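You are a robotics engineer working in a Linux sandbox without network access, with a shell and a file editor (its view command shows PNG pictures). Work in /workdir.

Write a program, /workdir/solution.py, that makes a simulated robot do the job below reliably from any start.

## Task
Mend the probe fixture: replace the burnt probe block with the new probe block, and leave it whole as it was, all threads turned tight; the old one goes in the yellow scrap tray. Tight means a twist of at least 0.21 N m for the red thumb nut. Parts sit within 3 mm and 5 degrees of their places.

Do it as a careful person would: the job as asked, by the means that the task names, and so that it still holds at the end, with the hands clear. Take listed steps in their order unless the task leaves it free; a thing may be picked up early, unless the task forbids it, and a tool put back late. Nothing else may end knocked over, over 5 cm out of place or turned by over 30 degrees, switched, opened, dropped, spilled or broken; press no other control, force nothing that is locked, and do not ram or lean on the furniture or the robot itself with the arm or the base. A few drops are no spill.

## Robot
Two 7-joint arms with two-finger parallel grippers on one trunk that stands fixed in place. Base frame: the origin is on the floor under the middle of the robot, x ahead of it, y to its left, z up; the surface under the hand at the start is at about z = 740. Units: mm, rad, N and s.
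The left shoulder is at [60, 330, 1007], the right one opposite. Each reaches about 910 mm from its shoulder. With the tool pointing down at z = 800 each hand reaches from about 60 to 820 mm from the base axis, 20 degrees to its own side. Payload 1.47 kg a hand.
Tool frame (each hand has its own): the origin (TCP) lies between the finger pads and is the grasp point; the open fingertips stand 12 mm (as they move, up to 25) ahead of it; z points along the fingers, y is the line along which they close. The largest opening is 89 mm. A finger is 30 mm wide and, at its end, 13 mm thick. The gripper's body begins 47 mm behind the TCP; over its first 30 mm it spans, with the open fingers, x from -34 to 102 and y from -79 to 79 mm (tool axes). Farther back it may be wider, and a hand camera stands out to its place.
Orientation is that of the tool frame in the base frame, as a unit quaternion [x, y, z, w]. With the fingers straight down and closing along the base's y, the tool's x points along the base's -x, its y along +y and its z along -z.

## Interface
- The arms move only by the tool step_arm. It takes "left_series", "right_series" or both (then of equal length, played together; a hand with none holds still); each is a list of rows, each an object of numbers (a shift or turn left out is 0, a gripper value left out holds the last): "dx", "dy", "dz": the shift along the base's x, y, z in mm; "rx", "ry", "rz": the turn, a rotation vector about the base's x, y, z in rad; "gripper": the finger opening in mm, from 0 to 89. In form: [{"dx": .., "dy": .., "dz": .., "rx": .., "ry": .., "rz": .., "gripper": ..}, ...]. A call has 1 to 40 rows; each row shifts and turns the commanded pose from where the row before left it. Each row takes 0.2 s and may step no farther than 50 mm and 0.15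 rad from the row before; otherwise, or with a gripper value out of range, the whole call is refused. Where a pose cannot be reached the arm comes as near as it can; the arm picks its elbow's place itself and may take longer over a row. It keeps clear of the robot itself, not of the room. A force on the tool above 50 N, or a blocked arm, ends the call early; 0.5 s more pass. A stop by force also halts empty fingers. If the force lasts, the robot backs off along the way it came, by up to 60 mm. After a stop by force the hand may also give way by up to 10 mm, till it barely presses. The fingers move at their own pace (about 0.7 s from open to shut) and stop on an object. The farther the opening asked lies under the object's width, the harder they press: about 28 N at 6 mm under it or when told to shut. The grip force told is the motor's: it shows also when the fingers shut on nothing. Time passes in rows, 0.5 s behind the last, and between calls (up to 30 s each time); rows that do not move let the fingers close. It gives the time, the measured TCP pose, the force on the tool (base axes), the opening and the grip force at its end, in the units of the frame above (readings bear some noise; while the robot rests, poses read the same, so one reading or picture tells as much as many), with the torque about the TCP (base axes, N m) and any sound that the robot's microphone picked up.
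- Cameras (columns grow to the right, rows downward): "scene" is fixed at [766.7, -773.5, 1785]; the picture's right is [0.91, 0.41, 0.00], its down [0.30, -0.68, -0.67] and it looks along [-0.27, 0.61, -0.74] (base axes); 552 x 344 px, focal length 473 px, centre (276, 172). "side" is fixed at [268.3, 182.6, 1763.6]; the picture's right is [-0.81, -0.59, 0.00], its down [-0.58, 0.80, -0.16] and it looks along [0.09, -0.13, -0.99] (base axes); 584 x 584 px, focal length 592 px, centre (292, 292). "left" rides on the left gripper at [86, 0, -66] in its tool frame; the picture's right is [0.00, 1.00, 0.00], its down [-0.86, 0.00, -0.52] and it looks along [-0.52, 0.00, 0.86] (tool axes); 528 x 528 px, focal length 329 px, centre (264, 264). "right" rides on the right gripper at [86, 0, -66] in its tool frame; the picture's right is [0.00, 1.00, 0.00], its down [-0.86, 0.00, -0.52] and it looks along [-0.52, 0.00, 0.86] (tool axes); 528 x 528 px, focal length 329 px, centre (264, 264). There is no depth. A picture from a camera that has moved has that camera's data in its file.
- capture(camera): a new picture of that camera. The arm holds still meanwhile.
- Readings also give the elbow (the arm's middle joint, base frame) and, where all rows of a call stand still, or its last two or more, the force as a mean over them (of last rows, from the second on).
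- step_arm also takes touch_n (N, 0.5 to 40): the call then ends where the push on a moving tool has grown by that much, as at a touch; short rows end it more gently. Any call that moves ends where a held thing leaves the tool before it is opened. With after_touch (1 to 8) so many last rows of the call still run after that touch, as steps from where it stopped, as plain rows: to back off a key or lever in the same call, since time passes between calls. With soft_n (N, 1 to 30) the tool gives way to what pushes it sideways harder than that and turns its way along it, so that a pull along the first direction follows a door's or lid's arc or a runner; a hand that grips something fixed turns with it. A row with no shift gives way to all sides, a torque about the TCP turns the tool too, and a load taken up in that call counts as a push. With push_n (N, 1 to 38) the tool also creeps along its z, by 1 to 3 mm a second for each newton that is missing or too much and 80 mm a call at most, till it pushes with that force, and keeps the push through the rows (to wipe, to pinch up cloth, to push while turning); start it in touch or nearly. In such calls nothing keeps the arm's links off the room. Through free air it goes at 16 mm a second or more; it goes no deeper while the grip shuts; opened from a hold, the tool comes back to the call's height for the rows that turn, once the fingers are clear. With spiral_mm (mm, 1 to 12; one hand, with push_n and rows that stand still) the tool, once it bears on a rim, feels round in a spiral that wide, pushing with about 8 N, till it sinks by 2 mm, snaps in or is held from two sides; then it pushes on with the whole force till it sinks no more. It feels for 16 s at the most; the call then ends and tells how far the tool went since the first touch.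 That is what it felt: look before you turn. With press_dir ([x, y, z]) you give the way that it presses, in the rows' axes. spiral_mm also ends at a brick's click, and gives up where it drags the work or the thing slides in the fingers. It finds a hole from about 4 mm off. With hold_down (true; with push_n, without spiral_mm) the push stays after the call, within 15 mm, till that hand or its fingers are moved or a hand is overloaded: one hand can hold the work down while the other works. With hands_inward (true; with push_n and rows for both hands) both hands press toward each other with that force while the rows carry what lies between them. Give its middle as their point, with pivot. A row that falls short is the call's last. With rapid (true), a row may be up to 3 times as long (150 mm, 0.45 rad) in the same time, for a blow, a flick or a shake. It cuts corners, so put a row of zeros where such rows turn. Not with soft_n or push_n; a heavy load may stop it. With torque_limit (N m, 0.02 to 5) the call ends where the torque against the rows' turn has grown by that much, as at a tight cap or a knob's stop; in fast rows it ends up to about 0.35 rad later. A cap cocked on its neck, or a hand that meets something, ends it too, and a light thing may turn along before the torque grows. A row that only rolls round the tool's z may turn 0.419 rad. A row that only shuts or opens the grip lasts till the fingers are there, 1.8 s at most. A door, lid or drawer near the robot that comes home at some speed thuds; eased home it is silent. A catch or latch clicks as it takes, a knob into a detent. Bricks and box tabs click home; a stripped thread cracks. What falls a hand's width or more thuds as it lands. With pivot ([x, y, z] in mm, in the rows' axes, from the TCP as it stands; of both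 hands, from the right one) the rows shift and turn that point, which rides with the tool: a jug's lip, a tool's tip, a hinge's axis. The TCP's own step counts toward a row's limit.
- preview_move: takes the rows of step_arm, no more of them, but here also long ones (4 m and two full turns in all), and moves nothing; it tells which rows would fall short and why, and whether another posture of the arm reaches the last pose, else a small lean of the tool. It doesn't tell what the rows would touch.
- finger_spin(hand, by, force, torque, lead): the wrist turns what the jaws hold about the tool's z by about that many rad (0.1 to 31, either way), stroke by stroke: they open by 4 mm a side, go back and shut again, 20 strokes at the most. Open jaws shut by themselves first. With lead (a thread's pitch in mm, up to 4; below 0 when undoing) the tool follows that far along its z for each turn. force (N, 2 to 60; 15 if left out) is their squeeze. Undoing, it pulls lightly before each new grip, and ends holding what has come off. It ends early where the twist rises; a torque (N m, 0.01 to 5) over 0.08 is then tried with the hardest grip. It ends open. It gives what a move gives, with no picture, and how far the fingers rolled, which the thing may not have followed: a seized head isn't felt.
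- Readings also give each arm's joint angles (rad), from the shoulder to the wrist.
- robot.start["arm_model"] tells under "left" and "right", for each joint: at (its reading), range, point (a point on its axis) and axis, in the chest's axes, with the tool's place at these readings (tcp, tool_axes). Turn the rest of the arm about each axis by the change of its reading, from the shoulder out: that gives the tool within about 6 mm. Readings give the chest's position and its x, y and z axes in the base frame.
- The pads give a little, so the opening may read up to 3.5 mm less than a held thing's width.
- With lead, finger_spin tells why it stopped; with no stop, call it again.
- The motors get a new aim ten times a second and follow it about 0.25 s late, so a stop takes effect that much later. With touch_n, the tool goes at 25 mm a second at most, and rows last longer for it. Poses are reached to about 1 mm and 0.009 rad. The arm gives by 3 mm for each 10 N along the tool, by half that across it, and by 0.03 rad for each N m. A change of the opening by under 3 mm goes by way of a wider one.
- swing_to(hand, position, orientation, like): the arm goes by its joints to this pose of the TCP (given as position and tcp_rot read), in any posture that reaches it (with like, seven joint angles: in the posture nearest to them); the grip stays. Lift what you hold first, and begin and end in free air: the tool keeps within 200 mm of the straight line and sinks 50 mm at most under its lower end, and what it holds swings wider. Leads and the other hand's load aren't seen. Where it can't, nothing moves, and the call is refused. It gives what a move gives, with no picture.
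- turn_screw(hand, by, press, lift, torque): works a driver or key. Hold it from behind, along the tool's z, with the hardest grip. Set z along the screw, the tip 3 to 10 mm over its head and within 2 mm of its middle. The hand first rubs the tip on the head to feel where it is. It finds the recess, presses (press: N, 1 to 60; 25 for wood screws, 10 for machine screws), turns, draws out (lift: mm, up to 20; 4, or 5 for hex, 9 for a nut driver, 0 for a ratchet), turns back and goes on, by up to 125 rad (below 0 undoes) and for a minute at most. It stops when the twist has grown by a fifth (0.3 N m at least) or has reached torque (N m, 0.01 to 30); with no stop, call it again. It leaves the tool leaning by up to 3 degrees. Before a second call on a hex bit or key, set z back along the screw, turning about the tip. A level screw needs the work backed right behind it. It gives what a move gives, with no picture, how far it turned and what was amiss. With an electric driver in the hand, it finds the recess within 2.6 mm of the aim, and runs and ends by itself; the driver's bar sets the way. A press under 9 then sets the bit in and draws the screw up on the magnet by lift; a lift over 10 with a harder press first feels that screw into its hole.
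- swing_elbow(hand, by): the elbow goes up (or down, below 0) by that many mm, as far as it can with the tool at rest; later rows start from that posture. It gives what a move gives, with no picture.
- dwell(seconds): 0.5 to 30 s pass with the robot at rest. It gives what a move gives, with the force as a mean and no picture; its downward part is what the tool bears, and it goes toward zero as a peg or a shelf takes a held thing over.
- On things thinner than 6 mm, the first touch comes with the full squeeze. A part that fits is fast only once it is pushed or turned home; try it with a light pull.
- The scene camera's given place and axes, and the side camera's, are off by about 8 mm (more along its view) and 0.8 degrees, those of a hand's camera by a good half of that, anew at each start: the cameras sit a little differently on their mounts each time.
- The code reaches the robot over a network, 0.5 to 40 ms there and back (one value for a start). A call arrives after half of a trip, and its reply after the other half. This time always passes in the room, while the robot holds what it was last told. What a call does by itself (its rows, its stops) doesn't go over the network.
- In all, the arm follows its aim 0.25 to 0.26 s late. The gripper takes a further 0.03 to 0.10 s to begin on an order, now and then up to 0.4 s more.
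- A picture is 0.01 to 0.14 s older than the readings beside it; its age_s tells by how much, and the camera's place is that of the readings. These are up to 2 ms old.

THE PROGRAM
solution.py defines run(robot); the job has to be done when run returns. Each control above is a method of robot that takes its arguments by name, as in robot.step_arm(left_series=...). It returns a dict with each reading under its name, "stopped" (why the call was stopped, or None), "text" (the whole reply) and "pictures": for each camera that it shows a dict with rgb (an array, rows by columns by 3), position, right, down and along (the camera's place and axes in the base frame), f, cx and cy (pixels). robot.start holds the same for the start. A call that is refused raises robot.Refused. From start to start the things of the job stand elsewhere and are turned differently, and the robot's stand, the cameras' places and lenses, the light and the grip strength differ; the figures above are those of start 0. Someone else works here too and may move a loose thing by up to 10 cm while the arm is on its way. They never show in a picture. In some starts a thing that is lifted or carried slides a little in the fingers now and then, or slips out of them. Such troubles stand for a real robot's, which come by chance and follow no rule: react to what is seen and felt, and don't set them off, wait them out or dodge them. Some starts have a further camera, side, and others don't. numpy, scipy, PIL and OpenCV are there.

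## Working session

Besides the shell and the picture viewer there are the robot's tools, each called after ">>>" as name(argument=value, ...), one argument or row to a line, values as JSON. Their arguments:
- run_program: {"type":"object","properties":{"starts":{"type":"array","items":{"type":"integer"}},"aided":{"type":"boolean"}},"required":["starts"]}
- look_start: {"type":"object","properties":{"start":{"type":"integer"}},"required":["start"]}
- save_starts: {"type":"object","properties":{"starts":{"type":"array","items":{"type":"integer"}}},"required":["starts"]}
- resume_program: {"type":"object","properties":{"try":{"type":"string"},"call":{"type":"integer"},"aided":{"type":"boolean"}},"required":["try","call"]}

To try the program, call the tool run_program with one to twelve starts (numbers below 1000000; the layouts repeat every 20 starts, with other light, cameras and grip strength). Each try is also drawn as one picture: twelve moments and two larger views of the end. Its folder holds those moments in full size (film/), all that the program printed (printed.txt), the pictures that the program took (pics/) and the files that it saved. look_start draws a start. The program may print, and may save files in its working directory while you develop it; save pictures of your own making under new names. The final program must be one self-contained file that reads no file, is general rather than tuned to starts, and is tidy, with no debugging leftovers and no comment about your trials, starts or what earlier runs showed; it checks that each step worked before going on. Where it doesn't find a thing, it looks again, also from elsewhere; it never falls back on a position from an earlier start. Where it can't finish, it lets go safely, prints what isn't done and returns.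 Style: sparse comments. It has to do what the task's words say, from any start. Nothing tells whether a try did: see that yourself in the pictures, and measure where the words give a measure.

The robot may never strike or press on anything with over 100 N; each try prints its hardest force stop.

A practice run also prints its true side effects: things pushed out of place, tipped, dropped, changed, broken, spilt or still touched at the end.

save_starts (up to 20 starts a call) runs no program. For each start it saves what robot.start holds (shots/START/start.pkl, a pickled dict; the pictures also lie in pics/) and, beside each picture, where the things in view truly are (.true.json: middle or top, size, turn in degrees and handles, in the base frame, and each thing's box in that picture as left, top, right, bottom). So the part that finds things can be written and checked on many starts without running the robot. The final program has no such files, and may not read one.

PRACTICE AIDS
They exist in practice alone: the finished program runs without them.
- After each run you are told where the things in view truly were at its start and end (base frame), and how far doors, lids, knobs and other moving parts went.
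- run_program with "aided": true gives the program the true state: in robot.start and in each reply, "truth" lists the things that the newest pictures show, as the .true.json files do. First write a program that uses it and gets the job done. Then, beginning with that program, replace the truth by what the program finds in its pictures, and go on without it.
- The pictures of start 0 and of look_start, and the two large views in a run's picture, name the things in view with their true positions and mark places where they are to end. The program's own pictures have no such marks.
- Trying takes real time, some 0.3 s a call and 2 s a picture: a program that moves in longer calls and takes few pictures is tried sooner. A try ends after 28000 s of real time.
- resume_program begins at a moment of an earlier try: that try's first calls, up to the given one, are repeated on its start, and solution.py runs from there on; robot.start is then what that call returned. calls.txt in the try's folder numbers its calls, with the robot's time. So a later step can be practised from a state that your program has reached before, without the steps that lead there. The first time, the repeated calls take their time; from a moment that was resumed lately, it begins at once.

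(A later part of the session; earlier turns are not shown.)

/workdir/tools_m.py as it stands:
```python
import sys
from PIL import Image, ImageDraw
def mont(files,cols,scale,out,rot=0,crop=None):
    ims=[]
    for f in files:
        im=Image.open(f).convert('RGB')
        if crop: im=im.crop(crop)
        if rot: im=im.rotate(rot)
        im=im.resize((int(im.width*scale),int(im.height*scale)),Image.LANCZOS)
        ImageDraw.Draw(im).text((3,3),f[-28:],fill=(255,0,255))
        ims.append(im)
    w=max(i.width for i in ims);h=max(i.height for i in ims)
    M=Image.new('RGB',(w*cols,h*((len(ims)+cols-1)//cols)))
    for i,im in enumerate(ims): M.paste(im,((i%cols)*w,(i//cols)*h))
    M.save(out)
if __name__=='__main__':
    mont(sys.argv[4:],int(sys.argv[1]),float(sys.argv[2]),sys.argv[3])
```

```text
truly, at the end (base frame, mm): new probe block middle [497.0, 20.0, 808.0], turned -90.0 degrees; guard plate middle [497.0, 19.0, 817.0], turned -89.0 degrees; red thumb nut middle [497.0, 92.0, 832.0], turned -71.0 degrees; red thumb nut middle [497.0, -52.0, 832.0], turned -124.0 degrees; burnt probe block middle [496.0, -259.0, 762.0], turned -90.0 degrees; scrap tray top [497.0, -260.0, 744.0], turned -90.0 degrees; blue power relay middle [547.0, -460.0, 755.0], turned -78.0 degrees; yellow scrap tray middle [497.0, -260.0, 754.0], turned -90.0 degrees
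 thumb nut [460.3 60.9 790.1 y0.0 t0.0] [454.4 48.1 781.7 y177.2 t70.1] 0.37 True
412   candidate thumb nut [550.3 -69.1 790.1 y0.0 t0.0] [548.5 -52.1 789.2 y179.8 t0.0] 0.86 True
412   candidate thumb nut [550.3 -94.1 740.1 y0.0 t0.0] [548.1 -96.0 736.0 y5.0 t0.0] 0.28 True
412 found thumb nut [550.6 91.0 791.7 y179.6 t0.0]
412   grasp thumb nut [0.0 0.0 30.0 y0.4 t0.0] 0.09 0.45
418   track thumb nut [551.2 91.0 791.0 y-179.3 t0.1] 1.00
423   track thumb nut [551.1 90.8 790.5 y176.3 t0.1] 0.98
425   holds thumb nut [-0.1 0.0 -30.7 y0.0 t0.2] 27.20 27.30
429   in hand [0.1 0.7 -31.0 y0.0 t0.1] 0.83 27.20 27.30
435   gap -0.11 [-0.  -0.3] [-0.4, 0.3, -0.2]
435   gap -0.11 [-0.  -0.3] [-0.4, 0.3, -0.2]
435   gap -0.11 [-0.  -0.3] [-0.4, 0.3, -0.2]
438   track thumb nut [496.9 91.7 828.0 y89.9 t0.3] 1.00
452   pull 0.90 0.00 27.90
514   torque stop at stroke 8 0.80
529   spin 0.33 1 41.30 |fingers rolled: 0.192|strokes: 2|stopped: the twist at the wrist rose to the torque asked for
542   spin 0.33 2 41.30 |fingers rolled: 0.017|strokes: 2|stopped: the twist at the wrist rose to the torque asked for
549   track thumb nut [496.8 91.4 822.1 y90.0 t0.0] 1.00
549 == screw the second nut tight elbows 1285.00 1212.60
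549   grasp thumb nut [0.0 0.0 30.0 y89.7 t0.0] 0.63 0.66
553   track thumb nut [548.4 -51.4 790.1 y91.3 t0.0] 1.00
560   track thumb nut [548.4 -51.6 789.8 y89.3 t0.1] 0.98
562   holds thumb nut [0.5 0.0 -31.2 y0.0 t0.2] 27.70 27.60
567   in hand [0.4 0.6 -31.3 y-0.0 t0.2] 0.94 27.70 27.60
572   gap -0.32 [-0.1  0.2] [-0.6, 0.1, 0.8]
572   gap -0.32 [-0.1  0.2] [-0.6, 0.1, 0.8]
572   gap -0.32 [-0.1  0.2] [-0.6, 0.1, 0.8]
576   track thumb nut [497.4 -52.6 828.6 y90.3 t0.2] 1.00
590   pull 1.30 0.00 27.90
652   torque stop at stroke 8 0.80
666   spin 0.33 1 40.90 |fingers rolled: 0.035|strokes: 2|stopped: the twist at the wrist rose to the torque asked for
678   spin 0.33 2 41.10 |fingers rolled: 0.017|strokes: 2|stopped: the twist at the wrist rose to the torque asked for
686   track thumb nut [496.9 -52.8 822.5 y90.0 t0.1] 1.00
The new block is fitted, both nuts are tight and the burnt block is in the scrap tray.
BREAKAWAY 0.26 27.9 [0.03, -0.12, -0.18, -0.22, -0.22, -0.15, -0.22, -0.22, -0.26, -0.2, -0.19, -0.16, -0.22, -0.17, -0.12, -0.21, -0.16, -0.17, -0.12, -0.22, -0.17, -0.11]
BREAKAWAY 0.26 27.7 [0.0, -0.02, -0.13, -0.13, -0.13, -0.16, -0.2, -0.15, -0.26, -0.14, -0.05, -0.11, -0.12, -0.21, -0.16, 0.0, -0.09, -0.16, -0.02, -0.18, -0.1, -0.12]

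start 35: the program ran to its end; ended at 751 s after 413 calls; force stops 0; side effects: none; picture: runs/017_start35/film.png
truly, at the start (base frame, mm): new probe block middle [470.0, 127.0, 758.0], turned 16.0 degrees; guard plate middle [397.0, -130.0, 817.0], turned -90.0 degrees; red thumb nut middle [397.0, -58.0, 832.0], turned -90.0 degrees; red thumb nut middle [397.0, -202.0, 832.0], turned -90.0 degrees; burnt probe block middle [397.0, -130.0, 808.0], turned -90.0 degrees; scrap tray top [397.0, -410.0, 744.0], turned -90.0 degrees; leaflet middle [645.0, -267.0, 873.0], turned -93.0 degrees; yellow scrap tray middle [397.0, -410.0, 754.0], turned -90.0 degrees
truly, at the end (base frame, mm): new probe block middle [397.0, -129.0, 808.0], turned -90.0 degrees; guard plate middle [398.0, -130.0, 817.0], turned -90.0 degrees; red thumb nut middle [397.0, -58.0, 832.0], turned -21.0 degrees; red thumb nut middle [397.0, -202.0, 832.0], turned -65.0 degrees; burnt probe block middle [396.0, -407.0, 762.0], turned -90.0 degrees; scrap tray top [397.0, -410.0, 744.0], turned -90.0 degrees; blue power relay middle [447.0, -610.0, 755.0], turned -78.0 degrees; yellow scrap tray middle [397.0, -410.0, 754.0], turned -90.0 degrees
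9   gap 0.46 [ 0.8 -0.2] [-0.4, 0.0, -1.6]
393   track guard plate [398.2 -130.6 812.5 y89.9 t0.3] 0.98
393 == screw the first nut tight elbows 1240.50 1248.60
393   grasp thumb nut [0.0 0.0 30.0 y-89.8 t0.0] 1.20 -2.36
398   track thumb nut [450.9 -57.9 790.2 y87.9 t0.0] 0.80
403   track thumb nut [451.1 -57.9 789.9 y86.7 t0.0] 0.51
405   holds thumb nut [-0.3 0.0 -31.1 y0.0 t0.0] 28.10 27.30
411   in hand [-0.5 -0.8 -31.4 y-0.0 t0.1] 0.96 28.10 27.90
416   gap -0.77 [0.3 0.3] [0.8, -0.3, -0.3]
416   gap -0.77 [0.3 0.3] [0.8, -0.3, -0.3]
416   gap -0.77 [0.3 0.3] [0.8, -0.3, -0.3]
420   track thumb nut [397.6 -58.1 828.5 y89.7 t0.2] 1.00
436   pull -4.50 0.00 27.10
496   torque stop at stroke 8 0.80
513   spin 0.33 1 41.20 |fingers rolled: 0.838|strokes: 2|stopped: the twist at the wrist rose to the torque asked for
528   spin 0.33 2 42.30 |fingers rolled: 0.367|strokes: 2|stopped: the twist at the wrist rose to the torque asked for
534   track thumb nut [397.5 -58.2 822.4 y90.0 t0.0] 1.00
534 == screw the second nut tight elbows 1275.90 1248.60
534   grasp thumb nut [0.0 0.0 30.0 y-90.2 t0.0] 0.96 -2.21
539   track thumb nut [451.9 -201.3 790.1 y89.1 t0.0] 0.78
545   track thumb nut [452.6 -201.1 789.9 y94.6 t0.0] 0.56
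546   holds thumb nut [-0.3 0.0 -29.8 y0.0 t0.1] 27.30 27.60
551   in hand [-0.5 -0.3 -30.0 y0.0 t0.1] 0.89 27.30 27.50
556   gap -1.05 [ 0.6 -0.1] [-0.5, 0.3, 0.7]
556   gap -1.05 [ 0.6 -0.1] [-0.5, 0.3, 0.7]
556   gap -1.05 [ 0.6 -0.1] [-0.5, 0.3, 0.7]
560   track thumb nut [397.6 -202.1 828.4 y90.2 t0.2] 1.00
578   pull 0.70 0.00 28.00
640   torque stop at stroke 8 0.80
654   spin 0.33 1 41.20 |fingers rolled: 0.367|strokes: 2|stopped: the twist at the wrist rose to the torque asked for
667   spin 0.33 2 41.10 |fingers rolled: 0.035|strokes: 2|stopped: the twist at the wrist rose to the torque asked for
675   track thumb nut [397.5 -202.1 823.2 y90.0 t0.1] 1.00
The new block is fitted, both nuts are tight and the burnt block is in the scrap tray.
BREAKAWAY 0.24 28.0 [0.1, -0.11, -0.07, 0.07, 0.11, -0.04, -0.07, -0.04, -0.1, -0.21, -0.05, -0.05, -0.03, -0.24, -0.09, -0.15, -0.04, -0.24, -0.21, -0.17, -0.12, -0.2]
BREAKAWAY 0.3 27.6 [-0.09, -0.14, -0.24, -0.24, -0.13, -0.12, -0.3, -0.13, -0.21, -0.04, -0.12, -0.19, -0.28, -0.23, -0.14, -0.18, -0.11, -0.1, -0.06, -0.22, -0.08, 0.0]
The left hand could not withdraw: stopped in row 15 (left hand): the arm was blocked (forearm on something outside); the commanded pose is now the measured one

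start 36: the program ran to its end; ended at 747 s after 411 calls; force stops 0; side effects: none; picture: runs/017_start36/film.png
truly, at the start (base frame, mm): new probe block middle [496.0, 270.0, 758.0], turned -13.0 degrees; guard plate middle [497.0, -30.0, 817.0], turned -90.0 degrees; red thumb nut middle [497.0, 42.0, 832.0], turned -90.0 degrees; red thumb nut middle [497.0, -102.0, 832.0], turned -90.0 degrees; burnt probe block middle [497.0, -30.0, 808.0], turned -90.0 degrees; scrap tray top [497.0, -310.0, 744.0], turned -90.0 degrees; yellow scrap tray middle [497.0, -310.0, 754.0], turned -90.0 degrees; leaflet middle [802.0, -43.0, 873.0], turned -94.0 degrees
truly, at the end (base frame, mm): new probe block middle [497.0, -30.0, 808.0], turned -90.0 degrees; guard plate middle [498.0, -30.0, 817.0], turned -90.0 degrees; red thumb nut middle [497.0, 42.0, 832.0], turned 147.0 degrees; red thumb nut middle [497.0, -102.0, 832.0], turned -122.0 degrees; burnt probe block middle [497.0, -308.0, 762.0], turned -90.0 degrees; scrap tray top [497.0, -310.0, 744.0], turned -90.0 degrees; blue power relay middle [547.0, -510.0, 755.0], turned -78.0 degrees; yellow scrap tray middle [497.0, -310.0, 754.0], turned -90.0 degrees
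6 0.0 -24.8 y0.0 t0.1] 55.90 22.30
390   in hand [-0.3 0.8 -24.8 y-0.2 t0.0] 1.00 55.90 22.50
397   gap 0.23 [0.4 0.1] [0.0, -0.5, -0.7]
397   gap 0.23 [0.4 0.1] [0.0, -0.5, -0.7]
397   gap 0.23 [0.4 0.1] [0.0, -0.5, -0.7]
401   track guard plate [496.8 -30.3 812.1 y90.1 t0.1] 0.99
401 == screw the first nut tight elbows 1254.60 1239.70
401   grasp thumb nut [0.0 0.0 30.0 y89.8 t0.0] 0.86 0.53
406   track thumb nut [547.3 41.7 790.2 y89.7 t0.0] 0.99
412   track thumb nut [546.6 41.8 789.9 y92.2 t0.0] 0.57
413   holds thumb nut [0.4 0.0 -29.9 y0.0 t0.5] 28.10 27.50
418   in hand [0.6 0.1 -29.9 y0.0 t0.5] 0.94 28.10 27.80
421   gap -0.41 [-0.3 -0.2] [0.1, 0.5, -0.9]
421   gap -0.41 [-0.3 -0.2] [0.1, 0.5, -0.9]
421   gap -0.41 [-0.3 -0.2] [0.1, 0.5, -0.9]
425   track thumb nut [496.0 42.1 827.9 y90.4 t0.3] 1.00
438   pull 0.10 0.10 28.20
500   torque stop at stroke 8 0.80
514   spin 0.33 1 41.20 |fingers rolled: 0.017|strokes: 2|stopped: the twist at the wrist rose to the torque asked for
528   spin 0.33 2 42.40 |fingers rolled: 0.035|strokes: 2|stopped: the twist at the wrist rose to the torque asked for
535   track thumb nut [496.2 42.0 822.2 y90.0 t0.0] 1.00
535 == screw the second nut tight elbows 1275.70 1239.70
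535   grasp thumb nut [0.0 0.0 30.0 y90.1 t0.0] 0.89 0.72
540   track thumb nut [549.1 -101.9 790.3 y89.8 t0.0] 1.00
547   track thumb nut [549.3 -101.8 789.9 y89.8 t0.1] 0.99
549   holds thumb nut [-0.6 0.0 -30.2 y0.0 t0.3] 27.60 26.90
554   in hand [-0.6 0.2 -30.5 y0.0 t0.3] 0.91 27.60 27.40
559   gap -0.12 [0.4 0.2] [1.1, 0.2, 0.9]
559   gap -0.12 [0.4 0.2] [1.1, 0.2, 0.9]
559   gap -0.12 [0.4 0.2] [1.1, 0.2, 0.9]
563   track thumb nut [496.4 -102.2 828.7 y89.5 t0.1] 1.00
578   pull 0.00 0.00 28.20
639   torque stop at stroke 8 0.80
654   spin 0.33 1 41.30 |fingers rolled: 0.367|strokes: 2|stopped: the twist at the wrist rose to the torque asked for
667   spin 0.33 2 41.10 |fingers rolled: 0.017|strokes: 2|stopped: the twist at the wrist rose to the torque asked for
674   track thumb nut [496.1 -102.2 822.8 y90.0 t0.1] 1.00
The new block is fitted, both nuts are tight and the burnt block is in the scrap tray.
BREAKAWAY 0.18 28.1 [0.15, -0.18, -0.1, -0.16, -0.08, -0.03, -0.05, -0.09, -0.06, -0.09, -0.09, -0.1, -0.13, -0.06, 0.0, -0.03, 0.07, 0.07, -0.09, -0.14, 0.14, -0.11]
BREAKAWAY 0.28 27.9 [-0.12, -0.23, -0.13, -0.24, -0.19, -0.14, -0.28, -0.17, -0.13, -0.25, -0.16, -0.08, -0.05, -0.07, -0.15, -0.06, -0.1, -0.07, -0.06, -0.17, -0.14, -0.1]

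start 37: the program ran to its end; ended at 138 s after 86 calls; force stops 0; side effects: none; picture: runs/017_start37/film.png
truly, at the start (base frame, mm): new probe block middle [298.0, 199.0, 758.0], turned 148.0 degrees; guard plate middle [397.0, -30.0, 817.0], turned -90.0 degrees; red thumb nut middle [397.0, 42.0, 832.0], turned -90.0 degrees; red thumb nut middle [397.0, -102.0, 832.0], turned -90.0 degrees; burnt probe block middle [397.0, -30.0, 808.0], turned -90.0 degrees; scrap tray top [397.0, -310.0, 744.0], turned -90.0 degrees; yellow scrap tray middle [397.0, -310.0, 754.0], turned -90.0 degrees; leaflet middle [648.0, -142.0, 873.0], turned -72.0 degrees; blue power relay middle [447.0, -510.0, 755.0], turned -78.0 degrees
truly, at the end (base frame, mm): new probe block middle [298.0, 199.0, 758.0], turned 148.0 degrees; guard plate middle [397.0, -30.0, 817.0], turned -90.0 degrees; red thumb nut middle [397.0, 42.0, 832.0], turned -90.0 degrees; red thumb nut middle [397.0, -102.0, 832.0], turned -90.0 degrees; burnt probe block middle [397.0, -30.0, 808.0], turned -90.0 degrees; scrap tray top [397.0, -310.0, 744.0], turned -90.0 degrees; blue power relay middle [447.0, -510.0, 755.0], turned -78.0 degrees; yellow scrap tray middle [397.0, -310.0, 754.0], turned -90.0 degrees
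0 == find the fixture elbows 1300.50 1257.80
4 coarse [391.1 -31.0 797.0 y88.3 t0.0] 0.73
20 calibrated [396.8 -30.7 802.7 y89.8 t0.0] 0.95 [-1.1  2.5  1.4 -0.4 -0.7  1. ]
37 coarse [396.6 -30.7 802.2 y89.8 t0.0] 0.89
54 calibrated [396.8 -30.7 802.7 y89.9 t0.0] 0.94 [-1.2  2.7  1.3 -0.4 -0.6  0.9]
72 coarse [396.0 -31.9 802.3 y90.0 t0.0] 0.92
89 calibrated [396.8 -30.8 800.2 y89.9 t0.0] 0.95 [-0.9  1.5  3.3 -0.4 -0.7  0.8]
107 coarse [397.2 -30.7 800.3 y89.9 t0.0] 0.92
124 calibrated [396.9 -30.8 801.4 y90.1 t0.0] 0.95 [-1.4  1.8  2.4 -0.4 -0.5  0.6]
Could not find the fixture: the fixture was not seen.
Not done: find the fixture; find the new block; take off the first nut; take off the second nut; take off the guard plate; put the burnt block in the scrap tray; fit the new block; refit the guard plate; screw the first nut tight; screw the second nut tight.

start 38: the program ran to its end; ended at 728 s after 404 calls; force stops 0; side effects: none; picture: runs/017_start38/film.png
truly, at the start (base frame, mm): new probe block middle [581.0, 225.0, 758.0], turned 166.0 degrees; guard plate middle [447.0, 20.0, 817.0], turned -90.0 degrees; red thumb nut middle [447.0, 92.0, 832.0], turned -90.0 degrees; red thumb nut middle [447.0, -52.0, 832.0], turned -90.0 degrees; burnt probe block middle [447.0, 20.0, 808.0], turned -90.0 degrees; scrap tray top [447.0, -260.0, 744.0], turned -90.0 degrees; yellow scrap tray middle [447.0, -260.0, 754.0], turned -90.0 degrees; blue power relay middle [497.0, -460.0, 755.0], turned -78.0 degrees
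truly, at the end (base frame, mm): new probe block middle [447.0, 20.0, 808.0], turned -90.0 degrees; guard plate middle [448.0, 20.0, 817.0], turned -90.0 degrees; red thumb nut middle [447.0, 92.0, 832.0], turned -95.0 degrees; red thumb nut middle [447.0, -52.0, 832.0], turned -118.0 degrees; burnt probe block middle [446.0, -261.0, 762.0], turned -90.0 degrees; scrap tray top [447.0, -260.0, 744.0], turned -90.0 degrees; blue power relay middle [497.0, -460.0, 755.0], turned -78.0 degrees; yellow scrap tray middle [447.0, -260.0, 754.0], turned -90.0 degrees
 y0.0 t0.2] 1.00 56.00 19.80
380   gap 0.09 [ 0.6 -0.2] [-0.7, 0.2, -0.1]
380   gap 0.09 [ 0.6 -0.2] [-0.7, 0.2, -0.1]
380   gap 0.09 [ 0.6 -0.2] [-0.7, 0.2, -0.1]
385   track guard plate [447.2 20.2 812.5 y90.0 t0.2] 0.99
385 == screw the first nut tight elbows 1287.70 1218.10
385   grasp thumb nut [0.0 0.0 30.0 y90.0 t0.0] 0.35 0.50
390   track thumb nut [499.5 92.6 790.4 y88.6 t0.0] 0.99
394   track thumb nut [499.2 92.8 790.2 y88.5 t0.0] 0.95
395   holds thumb nut [1.0 0.0 -29.5 y0.0 t0.1] 27.80 19.80
400   in hand [0.9 -0.4 -29.8 y0.0 t0.1] 0.90 27.80 20.10
404   gap -0.84 [-0.4  0.3] [-0.2, 0.0, 0.7]
404   gap -0.84 [-0.4  0.3] [-0.2, 0.0, 0.7]
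404   gap -0.84 [-0.4  0.3] [-0.2, 0.0, 0.7]
408   track thumb nut [446.4 92.6 828.4 y89.6 t0.2] 1.00
420   pull -2.00 0.00 27.00
479   torque stop at stroke 8 0.80
493   spin 0.33 1 41.90 |fingers rolled: 0.192|strokes: 2|stopped: the twist at the wrist rose to the torque asked for
503   spin 0.33 1 41.40 |fingers rolled: 2.007|strokes: 2
516   spin 0.30 2 42.00 |fingers rolled: 0.035|strokes: 2|stopped: the twist at the wrist rose to the torque asked for
523   track thumb nut [446.7 92.7 822.5 y90.0 t0.0] 1.00
523 == screw the second nut tight elbows 1296.60 1218.10
523   grasp thumb nut [0.0 0.0 30.0 y90.1 t0.0] 0.64 0.72
528   track thumb nut [499.2 -51.2 790.3 y87.7 t0.0] 1.00
534   track thumb nut [499.2 -50.9 790.3 y85.9 t0.1] 0.99
536   holds thumb nut [-0.0 0.0 -30.6 y0.0 t0.2] 28.20 19.90
540   in hand [0.3 -0.5 -30.3 y0.0 t0.2] 0.92 28.20 18.50
545   gap -0.16 [0.  0.8] [0.4, -0.3, 0.3]
545   gap -0.16 [0.  0.8] [0.4, -0.3, 0.3]
545   gap -0.16 [0.  0.8] [0.4, -0.3, 0.3]
549   track thumb nut [447.0 -51.7 829.2 y90.3 t0.2] 1.00
562   pull -0.30 0.00 28.20
620   torque stop at stroke 8 0.80
635   spin 0.33 1 42.60 |fingers rolled: 0.367|strokes: 2|stopped: the twist at the wrist rose to the torque asked for
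648   spin 0.33 2 41.50 |fingers rolled: 0.035|strokes: 2|stopped: the twist at the wrist rose to the torque asked for
656   track thumb nut [446.6 -51.8 823.0 y90.0 t0.1] 1.00
The new block is fitted, both nuts are tight and the burnt block is in the scrap tray.
BREAKAWAY 0.28 25.1 [0.22, 0.07, 0.07, 0.05, 0.01, -0.08, -0.11, 0.04, -0.26, -0.16, -0.08, -0.25, -0.11, -0.02, -0.13, -0.28, -0.05, -0.04, -0.19, -0.11, -0.13, -0.18]
BREAKAWAY 0.33 24.8 [-0.13, -0.2, -0.3, -0.11, -0.13, -0.25, -0.22, -0.3, -0.33, -0.09, -0.09, -0.21, -0.17, -0.1, -0.14, -0.07, -0.24, -0.12, -0.14, -0.07, -0.08, -0.07]

start 39: the program ran to its end; ended at 488 s after 317 calls; force stops 0; side effects: none; picture: runs/017_start39/film.png
truly, at the start (base frame, mm): new probe block middle [461.0, 370.0, 758.0], turned -93.0 degrees; guard plate middle [397.0, 20.0, 817.0], turned -90.0 degrees; red thumb nut middle [397.0, 92.0, 832.0], turned -90.0 degrees; red thumb nut middle [397.0, -52.0, 832.0], turned -90.0 degrees; burnt probe block middle [397.0, 20.0, 808.0], turned -90.0 degrees; scrap tray top [397.0, -260.0, 744.0], turned -90.0 degrees; yellow scrap tray middle [397.0, -260.0, 754.0], turned -90.0 degrees; leaflet middle [663.0, -113.0, 873.0], turned -93.0 degrees
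truly, at the end (base frame, mm): new probe block middle [397.0, 20.0, 808.0], turned -90.0 degrees; guard plate middle [385.0, 18.0, 839.0], turned -80.0 degrees; red thumb nut middle [397.0, 92.0, 838.0], turned -43.0 degrees; red thumb nut middle [450.0, -52.0, 799.0], turned -55.0 degrees; burnt probe block middle [397.0, -257.0, 762.0], turned -90.0 degrees; scrap tray top [397.0, -260.0, 744.0], turned -90.0 degrees; blue power relay middle [447.0, -460.0, 755.0], turned -78.0 degrees; yellow scrap tray middle [397.0, -260.0, 754.0], turned -90.0 degrees
 [451.7 -52.4 788.1 y170.1 t0.0] 0.83 True
440   candidate thumb nut [352.6 67.5 790.2 y0.0 t0.0] [361.1 66.8 777.8 y162.7 t31.3] 0.29 True
440   candidate thumb nut [477.6 -97.5 740.2 y0.0 t0.0] [473.0 -100.9 742.9 y19.3 t3.2] 0.41 True
440   candidate thumb nut [402.6 92.5 822.2 y0.0 t0.0] [398.9 91.4 824.9 y177.9 t0.0] 0.35 True
440   candidate thumb nut [447.6 -42.5 809.3 y0.0 t0.0] [442.1 -30.7 807.8 y8.9 t0.0] 0.97 True
440   candidate thumb nut [452.6 -67.5 790.2 y0.0 t0.0] [450.9 -50.6 789.5 y8.6 t0.0] 0.97 True
440 found thumb nut [442.1 -30.7 807.8 y8.9 t0.0]
440   grasp thumb nut [0.0 0.0 33.0 y111.2 t0.0] 36.00 -0.29
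446   track thumb nut [442.0 -30.6 807.9 y8.9 t0.0] 0.00
458   candidate thumb nut [452.1 -50.7 809.3 y0.0 t0.0] [451.3 -51.8 794.3 y-3.1 t0.0] 0.87 True
458   candidate thumb nut [397.1 -215.7 744.7 y0.0 t0.0] [399.2 -193.4 779.6 y-7.1 t65.3] 0.21 True
458   candidate thumb nut [407.1 99.3 822.2 y0.0 t0.0] [397.5 93.5 827.2 y3.4 t0.0] 0.36 True
458   candidate thumb nut [742.1 -20.7 740.2 y0.0 t0.0] [740.4 -21.2 739.8 y17.9 t6.8] 0.21 True
458   candidate thumb nut [697.1 -55.7 740.2 y0.0 t0.0] [701.3 -55.8 740.8 y-14.5 t0.0] 0.26 True
467   candidate thumb nut [447.1 -45.7 809.3 y0.0 t0.0] [451.8 -52.7 787.7 y4.4 t1.9] 0.80 True
467   candidate thumb nut [482.1 -75.7 740.2 y0.0 t0.0] [484.1 -71.0 738.5 y-0.2 t0.0] 0.38 True
467   candidate thumb nut [402.1 94.3 822.2 y0.0 t0.0] [397.9 93.0 827.3 y2.2 t0.0] 0.32 True
467   candidate thumb nut [352.1 59.3 790.2 y0.0 t0.0] [352.1 60.8 789.3 y-1.5 t4.7] 0.13 True
467   candidate thumb nut [467.1 -95.7 740.2 y0.0 t0.0] [465.1 -86.1 740.3 y13.8 t0.0] 0.17 True
478   candidate thumb nut [457.1 -45.7 809.3 y0.0 t0.0] [450.5 -51.5 788.8 y-3.5 t2.2] 0.95 True
478   candidate thumb nut [402.1 94.3 822.2 y0.0 t0.0] [405.8 93.6 828.7 y-7.0 t46.5] 0.57 True
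478   candidate thumb nut [677.1 -105.7 740.2 y0.0 t0.0] [681.0 -116.1 726.9 y-2.0 t14.5] 0.37 False
478   candidate thumb nut [702.1 -55.7 740.2 y0.0 t0.0] [694.6 -53.5 747.3 y41.1 t13.2] 0.33 True
478   candidate thumb nut [422.1 64.3 822.2 y0.0 t0.0] [407.1 47.0 808.7 y-3.6 t85.6] 0.44 True
482 TROUBLE the left hand fell short of its place
Could not screw the first nut tight: the left hand fell short of its place.
Not done: screw the first nut tight; screw the second nut tight.
The left hand could not withdraw: stopped in row 20 (left hand): the arm was blocked (upper arm on something outside); the commanded pose is now the measured one
```

```bash
cd /workdir; for s in 28 29 30 31 32 33 34 35 36 38 39; do echo == $s; grep "TROUBLE\|spiral\|slid\|right camera\|touched" runs/017_start$s/printed.txt | cut -c1-130; done; echo; grep -v "candidate\|pull" runs/017_start39/printed.txt | uniq | sed -n '40,200p' | cut -c1-150
```

```text
== 28
38 touched -8.42 [447.4 19.7 790.2 y90.1 t0.0] 0.94 [ 1.6  1.9  6.1  0.2  0.9 -0.1]
291 right camera [447.1 19.4 790.2 y90.0 t0.0] 0.96 [-4.7  3.4 -0.9 -0.1 -0.3  0.3]
318   slid? [4.2 0.0 -35.9 y-180.0 t1.9] 0.69
318   slid? [4.2 0.0 -36.0 y-180.0 t1.9] 0.68
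318   slid? [4.2 0.0 -36.0 y-180.0 t1.9] 0.69
== 29
38 touched 4.58 [496.8 -29.4 790.3 y90.2 t0.1] 0.93 [-1.   5.   1.4 -0.1  0.8  0.3]
292 right camera [497.4 -29.7 790.3 y90.0 t0.1] 0.95 [  0.4   0.9 -10.5  -0.7   0.2   0.7]
319   slid? [4.3 0.4 -37.1 y-180.0 t3.1] 0.72
319   slid? [4.5 0.4 -37.3 y180.0 t3.0] 0.74
319   slid? [4.4 0.4 -37.2 y-180.0 t3.0] 0.72
== 30
36 touched 0.34 [397.2 20.7 790.1 y90.1 t0.0] 0.94 [ 0.4  0.4 -5.7 -0.5  0.1  0.1]
295 right camera [397.5 20.2 790.1 y90.0 t0.0] 0.97 [-1.3  0.6 -1.2 -0.5  0.1  0.7]
319   slid? [2.3 0.4 -36.6 y179.7 t2.1] 0.75
319   slid? [2.3 0.5 -36.7 y179.7 t2.0] 0.75
319   slid? [2.3 0.4 -36.6 y179.7 t2.1] 0.75
360   spiral ['stopped in row 2 (left hand): it sank and bears again, or is held from two sides; the commanded pose is now the mea
== 31
37 touched -4.15 [496.5 70.7 790.2 y90.0 t0.0] 0.93 [-1.3 -1.8  1.4 -0.3  0.6  0. ]
265 TROUBLE the guard plate slipped
324 right camera [497.2 71.2 790.2 y90.0 t0.0] 0.95 [-0.8  0.2 -6.  -0.  -0.7 -0.7]
351   slid? [4.1 0.2 -35.7 y179.9 t2.4] 0.71
351   slid? [4.1 0.2 -35.8 y179.9 t2.3] 0.71
351   slid? [4.0 0.1 -35.6 y179.9 t2.5] 0.71
389   slid? [0.7 0.3 -38.1 y0.1 t0.2] 0.98
467   spiral ['stopped in row 2 (left hand): it sank and bears again, or is held from two sides; the commanded pose is now the mea
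== 32
36 touched 4.46 [496.4 20.1 790.2 y89.9 t0.0] 0.93 [-7.2  3.1 -2.9  0.5  0.2 -0.3]
294 right camera [496.8 20.4 790.2 y89.9 t0.0] 0.95 [-4.4 -3.2 -1.5 -0.2  0.2  0.4]
321   slid? [3.8 -0.3 -36.2 y-180.0 t1.9] 0.73
321   slid? [-0.7 -0.4 -35.0 y-180.0 t0.7] 0.66
321   slid? [3.9 -0.3 -36.3 y-180.0 t1.9] 0.73
== 33
36 touched 5.58 [496.5 20.3 790.0 y90.0 t0.0] 0.92 [-7.8  3.3 -8.5  0.1 -0.3  0.2]
291 right camera [496.8 20.8 790.0 y89.9 t0.0] 0.95 [-5.7  2.4  3.6  0.  -0.2  0.8]
317   slid? [3.4 -0.2 -35.4 y-179.9 t1.7] 0.60
317   slid? [3.4 -0.2 -35.4 y-179.9 t1.7] 0.60
317   slid? [3.4 -0.2 -35.4 y-179.9 t1.7] 0.60
380 TROUBLE the guard plate slipped
== 34
37 touched -2.90 [496.8 19.6 790.1 y90.0 t0.0] 0.92 [ 3.9  1.   2.8  0.6 -1.  -0.2]
133   slid? [3.2 0.0 -29.4 y0.0 t1.9] 0.87
287 right camera [496.3 20.0 790.1 y90.0 t0.0] 0.97 [ 1.7 -2.1 -3.9 -0.4  0.3 -0.3]
314   slid? [2.8 -0.7 -35.9 y-179.8 t1.9] 0.72
314   slid? [-1.5 -0.9 -34.7 y-180.0 t0.6] 0.68
314   slid? [-0.6 0.2 -36.7 y-179.9 t10.1] 0.48
402 TROUBLE the fingers did not get round the thumb nut
== 35
35 touched 1.39 [397.6 -130.1 790.4 y90.0 t0.0] 0.94 [-5.  -4.3 -5.2 -1.  -0.1  0. ]
289 right camera [397.4 -130.3 790.4 y89.8 t0.0] 0.93 [-1.2 -2.6 -3.2 -0.9 -0.8  0.5]
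315   slid? [2.1 0.2 -36.8 y179.9 t1.9] 0.77
== 36
38 touched -6.98 [496.2 -29.9 790.2 y90.0 t0.0] 0.93 [-4.3 -1.3  5.6  0.2 -0.3  0.4]
299 right camera [496.4 -29.5 790.2 y89.9 t0.0] 0.94 [ 4.2  2.5 -0.6 -0.2 -0.3  0.2]
324   slid? [4.2 -0.4 -37.1 y-179.9 t2.1] 0.75
324   slid? [0.1 -0.5 -35.8 y-180.0 t0.3] 0.67
324   slid? [4.1 -0.4 -37.1 y-179.9 t2.1] 0.73
== 38
37 touched -5.41 [446.6 20.5 790.4 y90.0 t0.0] 0.94 [ 0.4 -0.5  7.2  0.2  0.3  0. ]
286 right camera [447.2 20.8 790.4 y89.9 t0.0] 0.96 [ 6.3 -0.8  5.1  0.1  0.1 -0.2]
312   slid? [4.0 0.3 -37.8 y-180.0 t2.3] 0.68
312   slid? [4.0 0.3 -37.8 y-180.0 t2.3] 0.69
312   slid? [4.0 0.3 -37.8 y-180.0 t2.3] 0.69
== 39
35 touched -0.04 [397.6 20.5 790.2 y90.1 t0.0] 0.94 [ 2.   7.   2.   0.  -0.1 -0.4]
287 right camera [397.8 20.4 790.2 y89.9 t0.0] 0.95 [-2.   0.4  3.2 -0.  -0.3 -0.2]
313   slid? [2.3 0.5 -34.8 y-179.9 t3.6] 0.60
313   slid? [3.0 0.7 -35.7 y179.9 t2.9] 0.69
313   slid? [0.8 -0.1 -37.4 y179.8 t9.7] 0.51
346   slid? [0.2 -0.8 -35.2 y0.3 t0.2] 0.73
346   slid? [0.2 -0.8 -35.2 y0.3 t0.1] 0.71
346   slid? [0.2 -0.9 -35.1 y0.3 t0.3] 0.74
406 TROUBLE the left hand fell short of its place
420 TROUBLE the thumb nut is not in its place
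482 TROUBLE the left hand fell short of its place

318   gap 2.92 [0.2 1.8] [0.5, -1.2, -0.1]
322   track burnt block [398.1 -261.7 741.2 y90.3 t2.9] 0.91
324 == fit the new block elbows 1258.90 1253.10
324   grasp new block [0.0 0.0 35.5 y0.0 t0.0] 0.51 -1.72
328   track new block [460.7 371.4 739.7 y87.3 t4.3] 0.93
334   track new block [460.9 371.0 740.1 y87.2 t4.1] 0.81
336   holds new block [0.7 0.0 -35.4 y0.0 t0.1] 44.50 24.90
346   in hand [0.4 -0.9 -35.3 y0.3 t0.1] 0.73 44.50 24.90
346   slid? [0.2 -0.8 -35.2 y0.3 t0.2] 0.73
346   slid? [0.2 -0.8 -35.2 y0.3 t0.1] 0.71
346   slid? [0.2 -0.9 -35.1 y0.3 t0.3] 0.74
352   gap 8.43 [ 0.3 -0.2] [0.6, 0.0, -1.9]
354   gap 1.12 [-0.6  0.5] [-2.1, 1.8, 6.7]
359   track new block [397.3 20.6 790.9 y90.1 t0.9] 0.99
359 == refit the guard plate elbows 1295.70 1251.10
359   grasp guard plate [0.0 0.0 24.0 y0.0 t0.0] 0.21 0.20
364   track guard plate [498.8 239.6 740.0 y179.7 t0.1] 1.00
370   track guard plate [498.5 239.3 740.1 y179.8 t0.1] 1.00
372   holds guard plate [1.0 0.0 -23.7 y0.0 t0.1] 56.00 21.90
380   in hand [1.5 -0.7 -23.6 y0.2 t0.3] 1.00 56.00 22.30
388   gap 0.48 [-0.  -0.3] [0.3, -0.9, 0.1]
391   track guard plate [397.8 20.6 812.5 y89.8 t0.3] 0.99
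391 == screw the first nut tight elbows 1295.70 1255.20
391   grasp thumb nut [0.0 0.0 30.0 y-60.0 t0.0] 0.41 -2.07
395   track thumb nut [452.2 91.1 790.2 y93.3 t0.1] 0.98
401   track thumb nut [452.3 91.0 790.4 y95.0 t0.1] 0.77
402   holds thumb nut [2.5 0.0 -25.6 y0.0 t0.3] 27.00 19.50
406 TROUBLE the left hand fell short of its place
409   in hand [1.5 -0.4 -26.4 y0.0 t0.4] 0.87 27.00 16.70
413   gap 6.88 [-2.5  0.6] [3.6, 1.9, -0.3]
415   gap -0.42 [0.7 1.1] [-0.6, 1.4, 7.2]
420   track thumb nut [397.5 92.6 828.6 y90.0 t0.0] 0.19
420 TROUBLE the thumb nut is not in its place
440 found thumb nut [442.1 -30.7 807.8 y8.9 t0.0]
440   grasp thumb nut [0.0 0.0 33.0 y111.2 t0.0] 36.00 -0.29
446   track thumb nut [442.0 -30.6 807.9 y8.9 t0.0] 0.00
482 TROUBLE the left hand fell short of its place
Could not screw the first nut tight: the left hand fell short of its place.
Not done: screw the first nut tight; screw the second nut tight.
The left hand could not withdraw: stopped in row 20 (left hand): the arm was blocked (upper arm on something outside); the commanded pose is now the m
```

View /workdir/runs/017_start39/film.png

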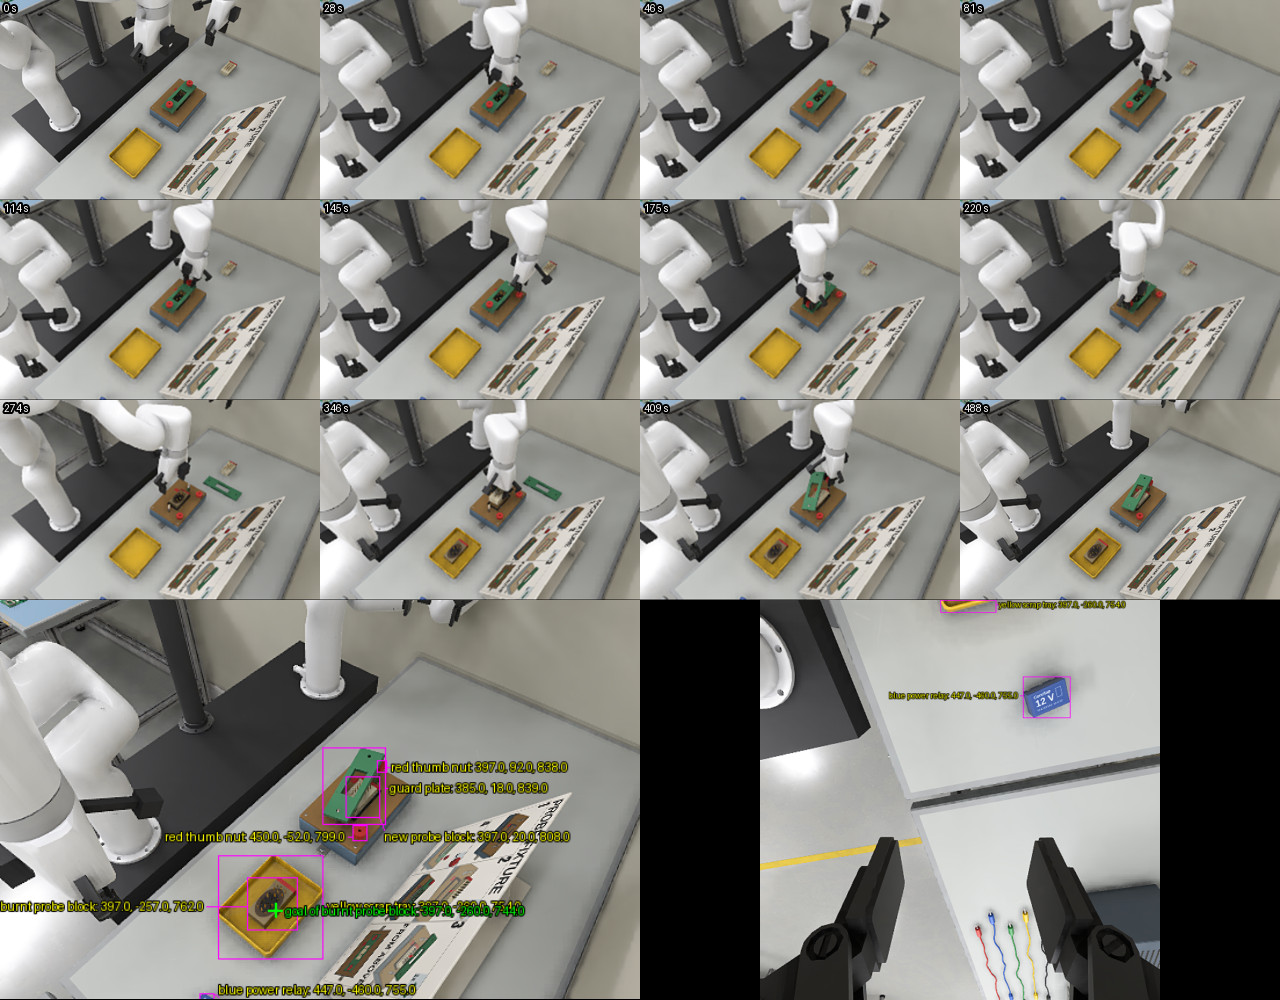

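```bash
cd /workdir && grep -n "" runs/017_start39/calls.txt | sed -n '258,292p' | cut -c1-260; ls runs/017_start39/pics | grep png | tail -22
```

```text
258:258 414.9 s step_arm
259:259 416.6 s step_arm
260:260 417.8 s step_arm
261:261 418.5 s step_arm
262:262 419.5 s dwell
263:263 419.5 s capture
264:264 420.4 s step_arm
265:265 421.5 s step_arm
266:266 424.2 s step_arm
267:267 425.3 s dwell
268:268 425.3 s capture
269:269 427.1 s step_arm
270:270 428.1 s dwell
271:271 428.1 s capture
272:272 429.9 s step_arm
273:273 430.9 s dwell
274:274 430.9 s capture
275:275 433.6 s step_arm
276:276 434.6 s dwell
277:277 434.6 s capture
278:278 436.4 s step_arm
279:279 437.4 s dwell
280:280 437.4 s capture
281:281 439.2 s step_arm
282:282 440.2 s dwell
283:283 440.2 s capture
284:284 445.2 s step_arm
285:285 446.2 s dwell
286:286 446.2 s capture
287:287 450.9 s step_arm
288:288 451.9 s dwell
289:289 451.9 s capture
290:290 453.7 s step_arm
291:291 454.7 s dwell
292:292 454.7 s capture
260_left.png
271_left.png
274_left.png
281_left.png
289_left.png
300_left.png
305_left.png
308_left.png
312_left.png
315_left.png
318_left.png
321_left.png
324_left.png
327_left.png
331_left.png
334_left.png
337_left.png
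340_left.png
343_left.png
346_left.png
349_left.png
353_left.png
```

```bash
cd /workdir && sed -n '240,262p' runs/017_start39/calls.txt; cat runs/017_start39/pics/281_left.json; python3 -c "
from tools_m import mont
mont(['runs/017_start39/pics/%s_left.png'%n for n in (271,274,281,289,300,305)],3,1,'my/s39.png')"
```

```text
240 396.9 s step_arm
241 397.6 s step_arm
242 398.3 s step_arm
243 399.9 s step_arm
244 400.9 s dwell
245 400.9 s capture
246 402.2 s step_arm
247 404.4 s step_arm
248 406.1 s step_arm
249 407.0 s step_arm
250 407.8 s step_arm
251 408.8 s dwell
252 408.8 s capture
253 409.7 s step_arm
254 410.4 s step_arm
255 411.1 s step_arm
256 411.9 s step_arm
257 413.0 s step_arm
258 414.9 s step_arm
259 416.6 s step_arm
260 417.8 s step_arm
261 418.5 s step_arm
262 419.5 s dwell
{"position": [379.8, 43.4, 883.8], "right": [-0.5482, 0.8363, 0.0062], "down": [0.7189, 0.4674, 0.5146], "along": [0.4275, 0.2865, -0.8575], "f": 328.8, "cx": 264.0, "cy": 264.0, "age_s": 0.045}
```

View /workdir/my/s39.png

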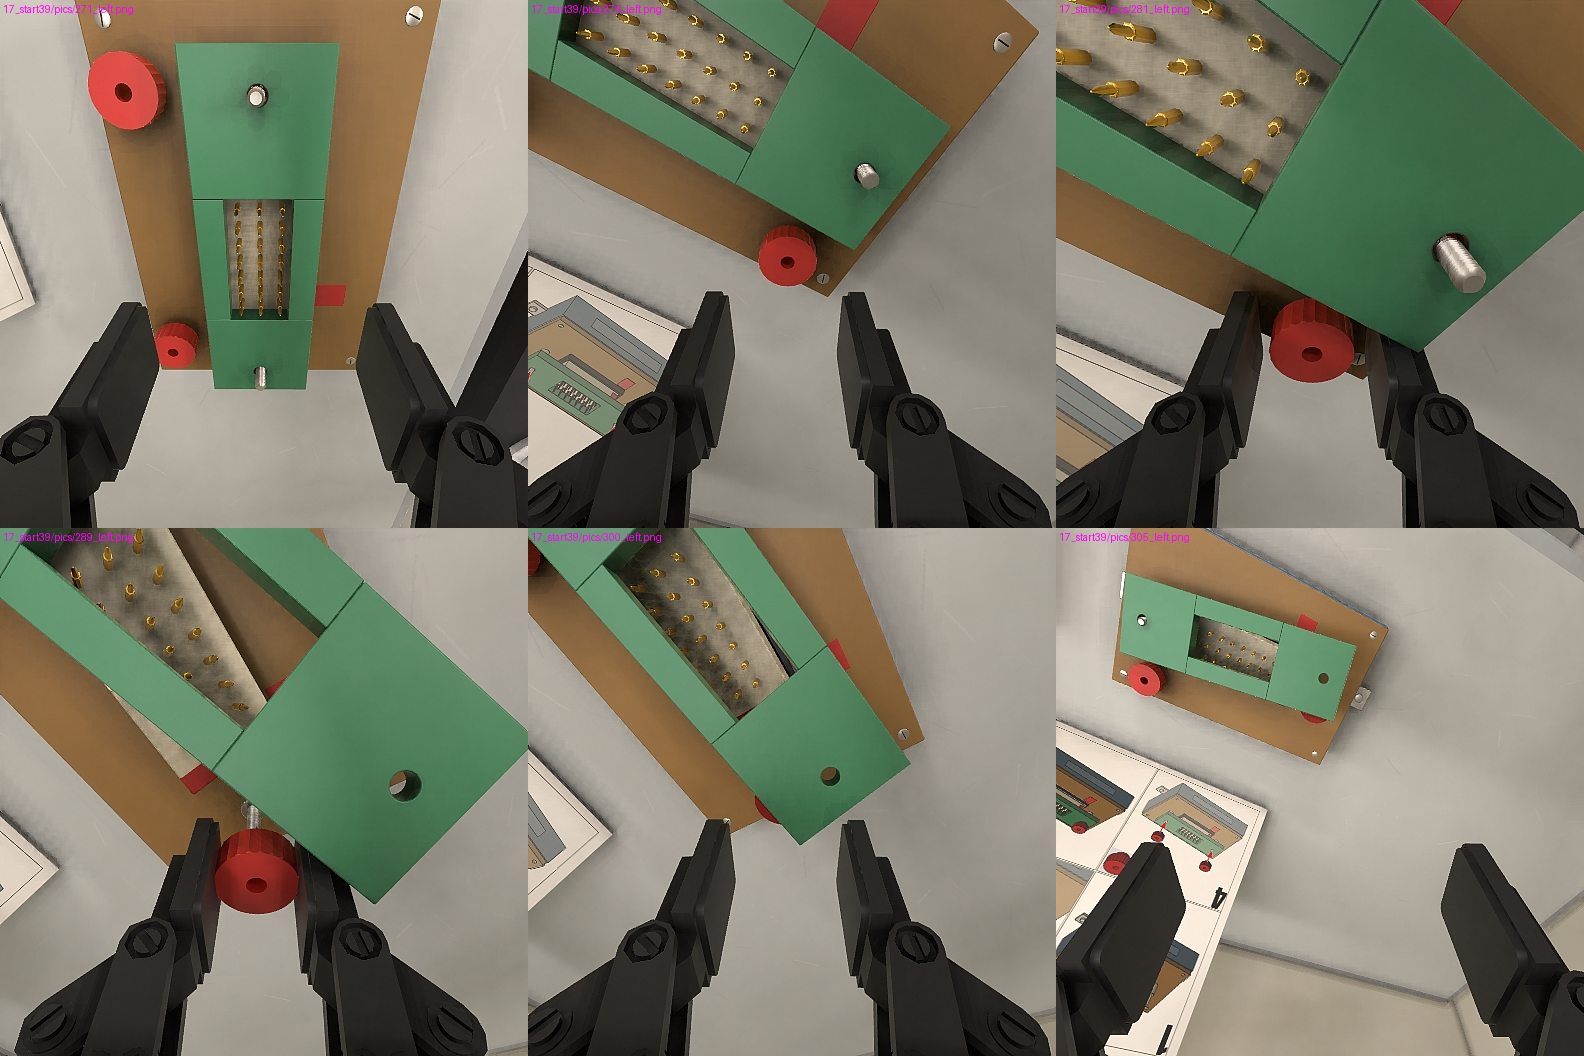

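```bash
cd /workdir && ls runs; grep -l -i "moment\|torque" runs/00*/printed.txt runs/01[0-3]*/printed.txt; cat shots/0/pics/*left.true.json | head -40; for r in runs/00*/ runs/01[0-3]*/; do echo $r $(wc -l < $r/printed.txt); done
```

```text
002_start0
003_start0
004_start0
005_start0
006_start0
007_start0
008_start0
009_start0
010_start0
011_start0
012_start0
013_start0
014_start0
015_start20
015_start21
016_start22
016_start23
016_start24
016_start25
016_start26
016_start27
017_start28
017_start29
017_start30
017_start31
017_start32
017_start33
017_start34
017_start35
017_start36
017_start37
017_start38
017_start39
runs/002_start0/printed.txt
runs/003_start0/printed.txt
runs/010_start0/printed.txt
runs/012_start0/printed.txt
runs/013_start0/printed.txt
{"time_s": 0.0, "things": [{"name": "new probe block", "centre": [496.0, 316.0, 758.0], "size": [90.0, 44.0, 36.0], "yaw": 66.0, "tilt": 0, "foot_top_z": [740.0, 775.0], "box": [301, 198, 385, 261]}, {"name": "guard plate", "centre": [447.0, 20.0, 817.0], "size": [176.0, 56.0, 10.0], "yaw": -90.0, "tilt": 0, "foot_top_z": [812.0, 822.0], "box": [0, 185, 158, 242]}, {"name": "red thumb nut", "centre": [447.0, 92.0, 832.0], "size": [28.0, 28.0, 19.0], "yaw": -90.0, "tilt": 0, "foot_top_z": [822.0, 841.0], "box": [112, 206, 146, 238]}, {"name": "red thumb nut", "centre": [447.0, -52.0, 832.0], "size": [28.0, 28.0, 19.0], "yaw": -90.0, "tilt": 0, "foot_top_z": [822.0, 841.0]}, {"name": "burnt probe block", "centre": [447.0, 20.0, 808.0], "size": [90.0, 44.0, 36.0], "yaw": -90.0, "tilt": 0, "foot_top_z": [790.0, 825.0], "box": [27, 202, 97, 227]}, {"name": "scrap tray", "top": [447.0, -260.0, 744.0], "size": [154.0, 124.0], "yaw": -90.0}, {"name": "yellow scrap tray", "centre": [447.0, -260.0, 754.0], "size": [160.0, 130.0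, 28.0], "yaw": -90.0, "tilt": 0, "foot_top_z": [740.0, 768.0]}, {"name": "leaflet", "centre": [733.0, 12.0, 873.0], "size": [420.0, 193.0, 265.0], "yaw": -106.0, "tilt": 0, "foot_top_z": [740.0, 1005.0], "box": [0, 287, 278, 528]}]}runs/002_start0/ 54
runs/003_start0/ 61
runs/004_start0/ 46
runs/005_start0/ 8
runs/006_start0/ 41
runs/007_start0/ 91
runs/008_start0/ 45
runs/009_start0/ 26
runs/010_start0/ 113
runs/011_start0/ 65
runs/012_start0/ 31
runs/013_start0/ 26
```

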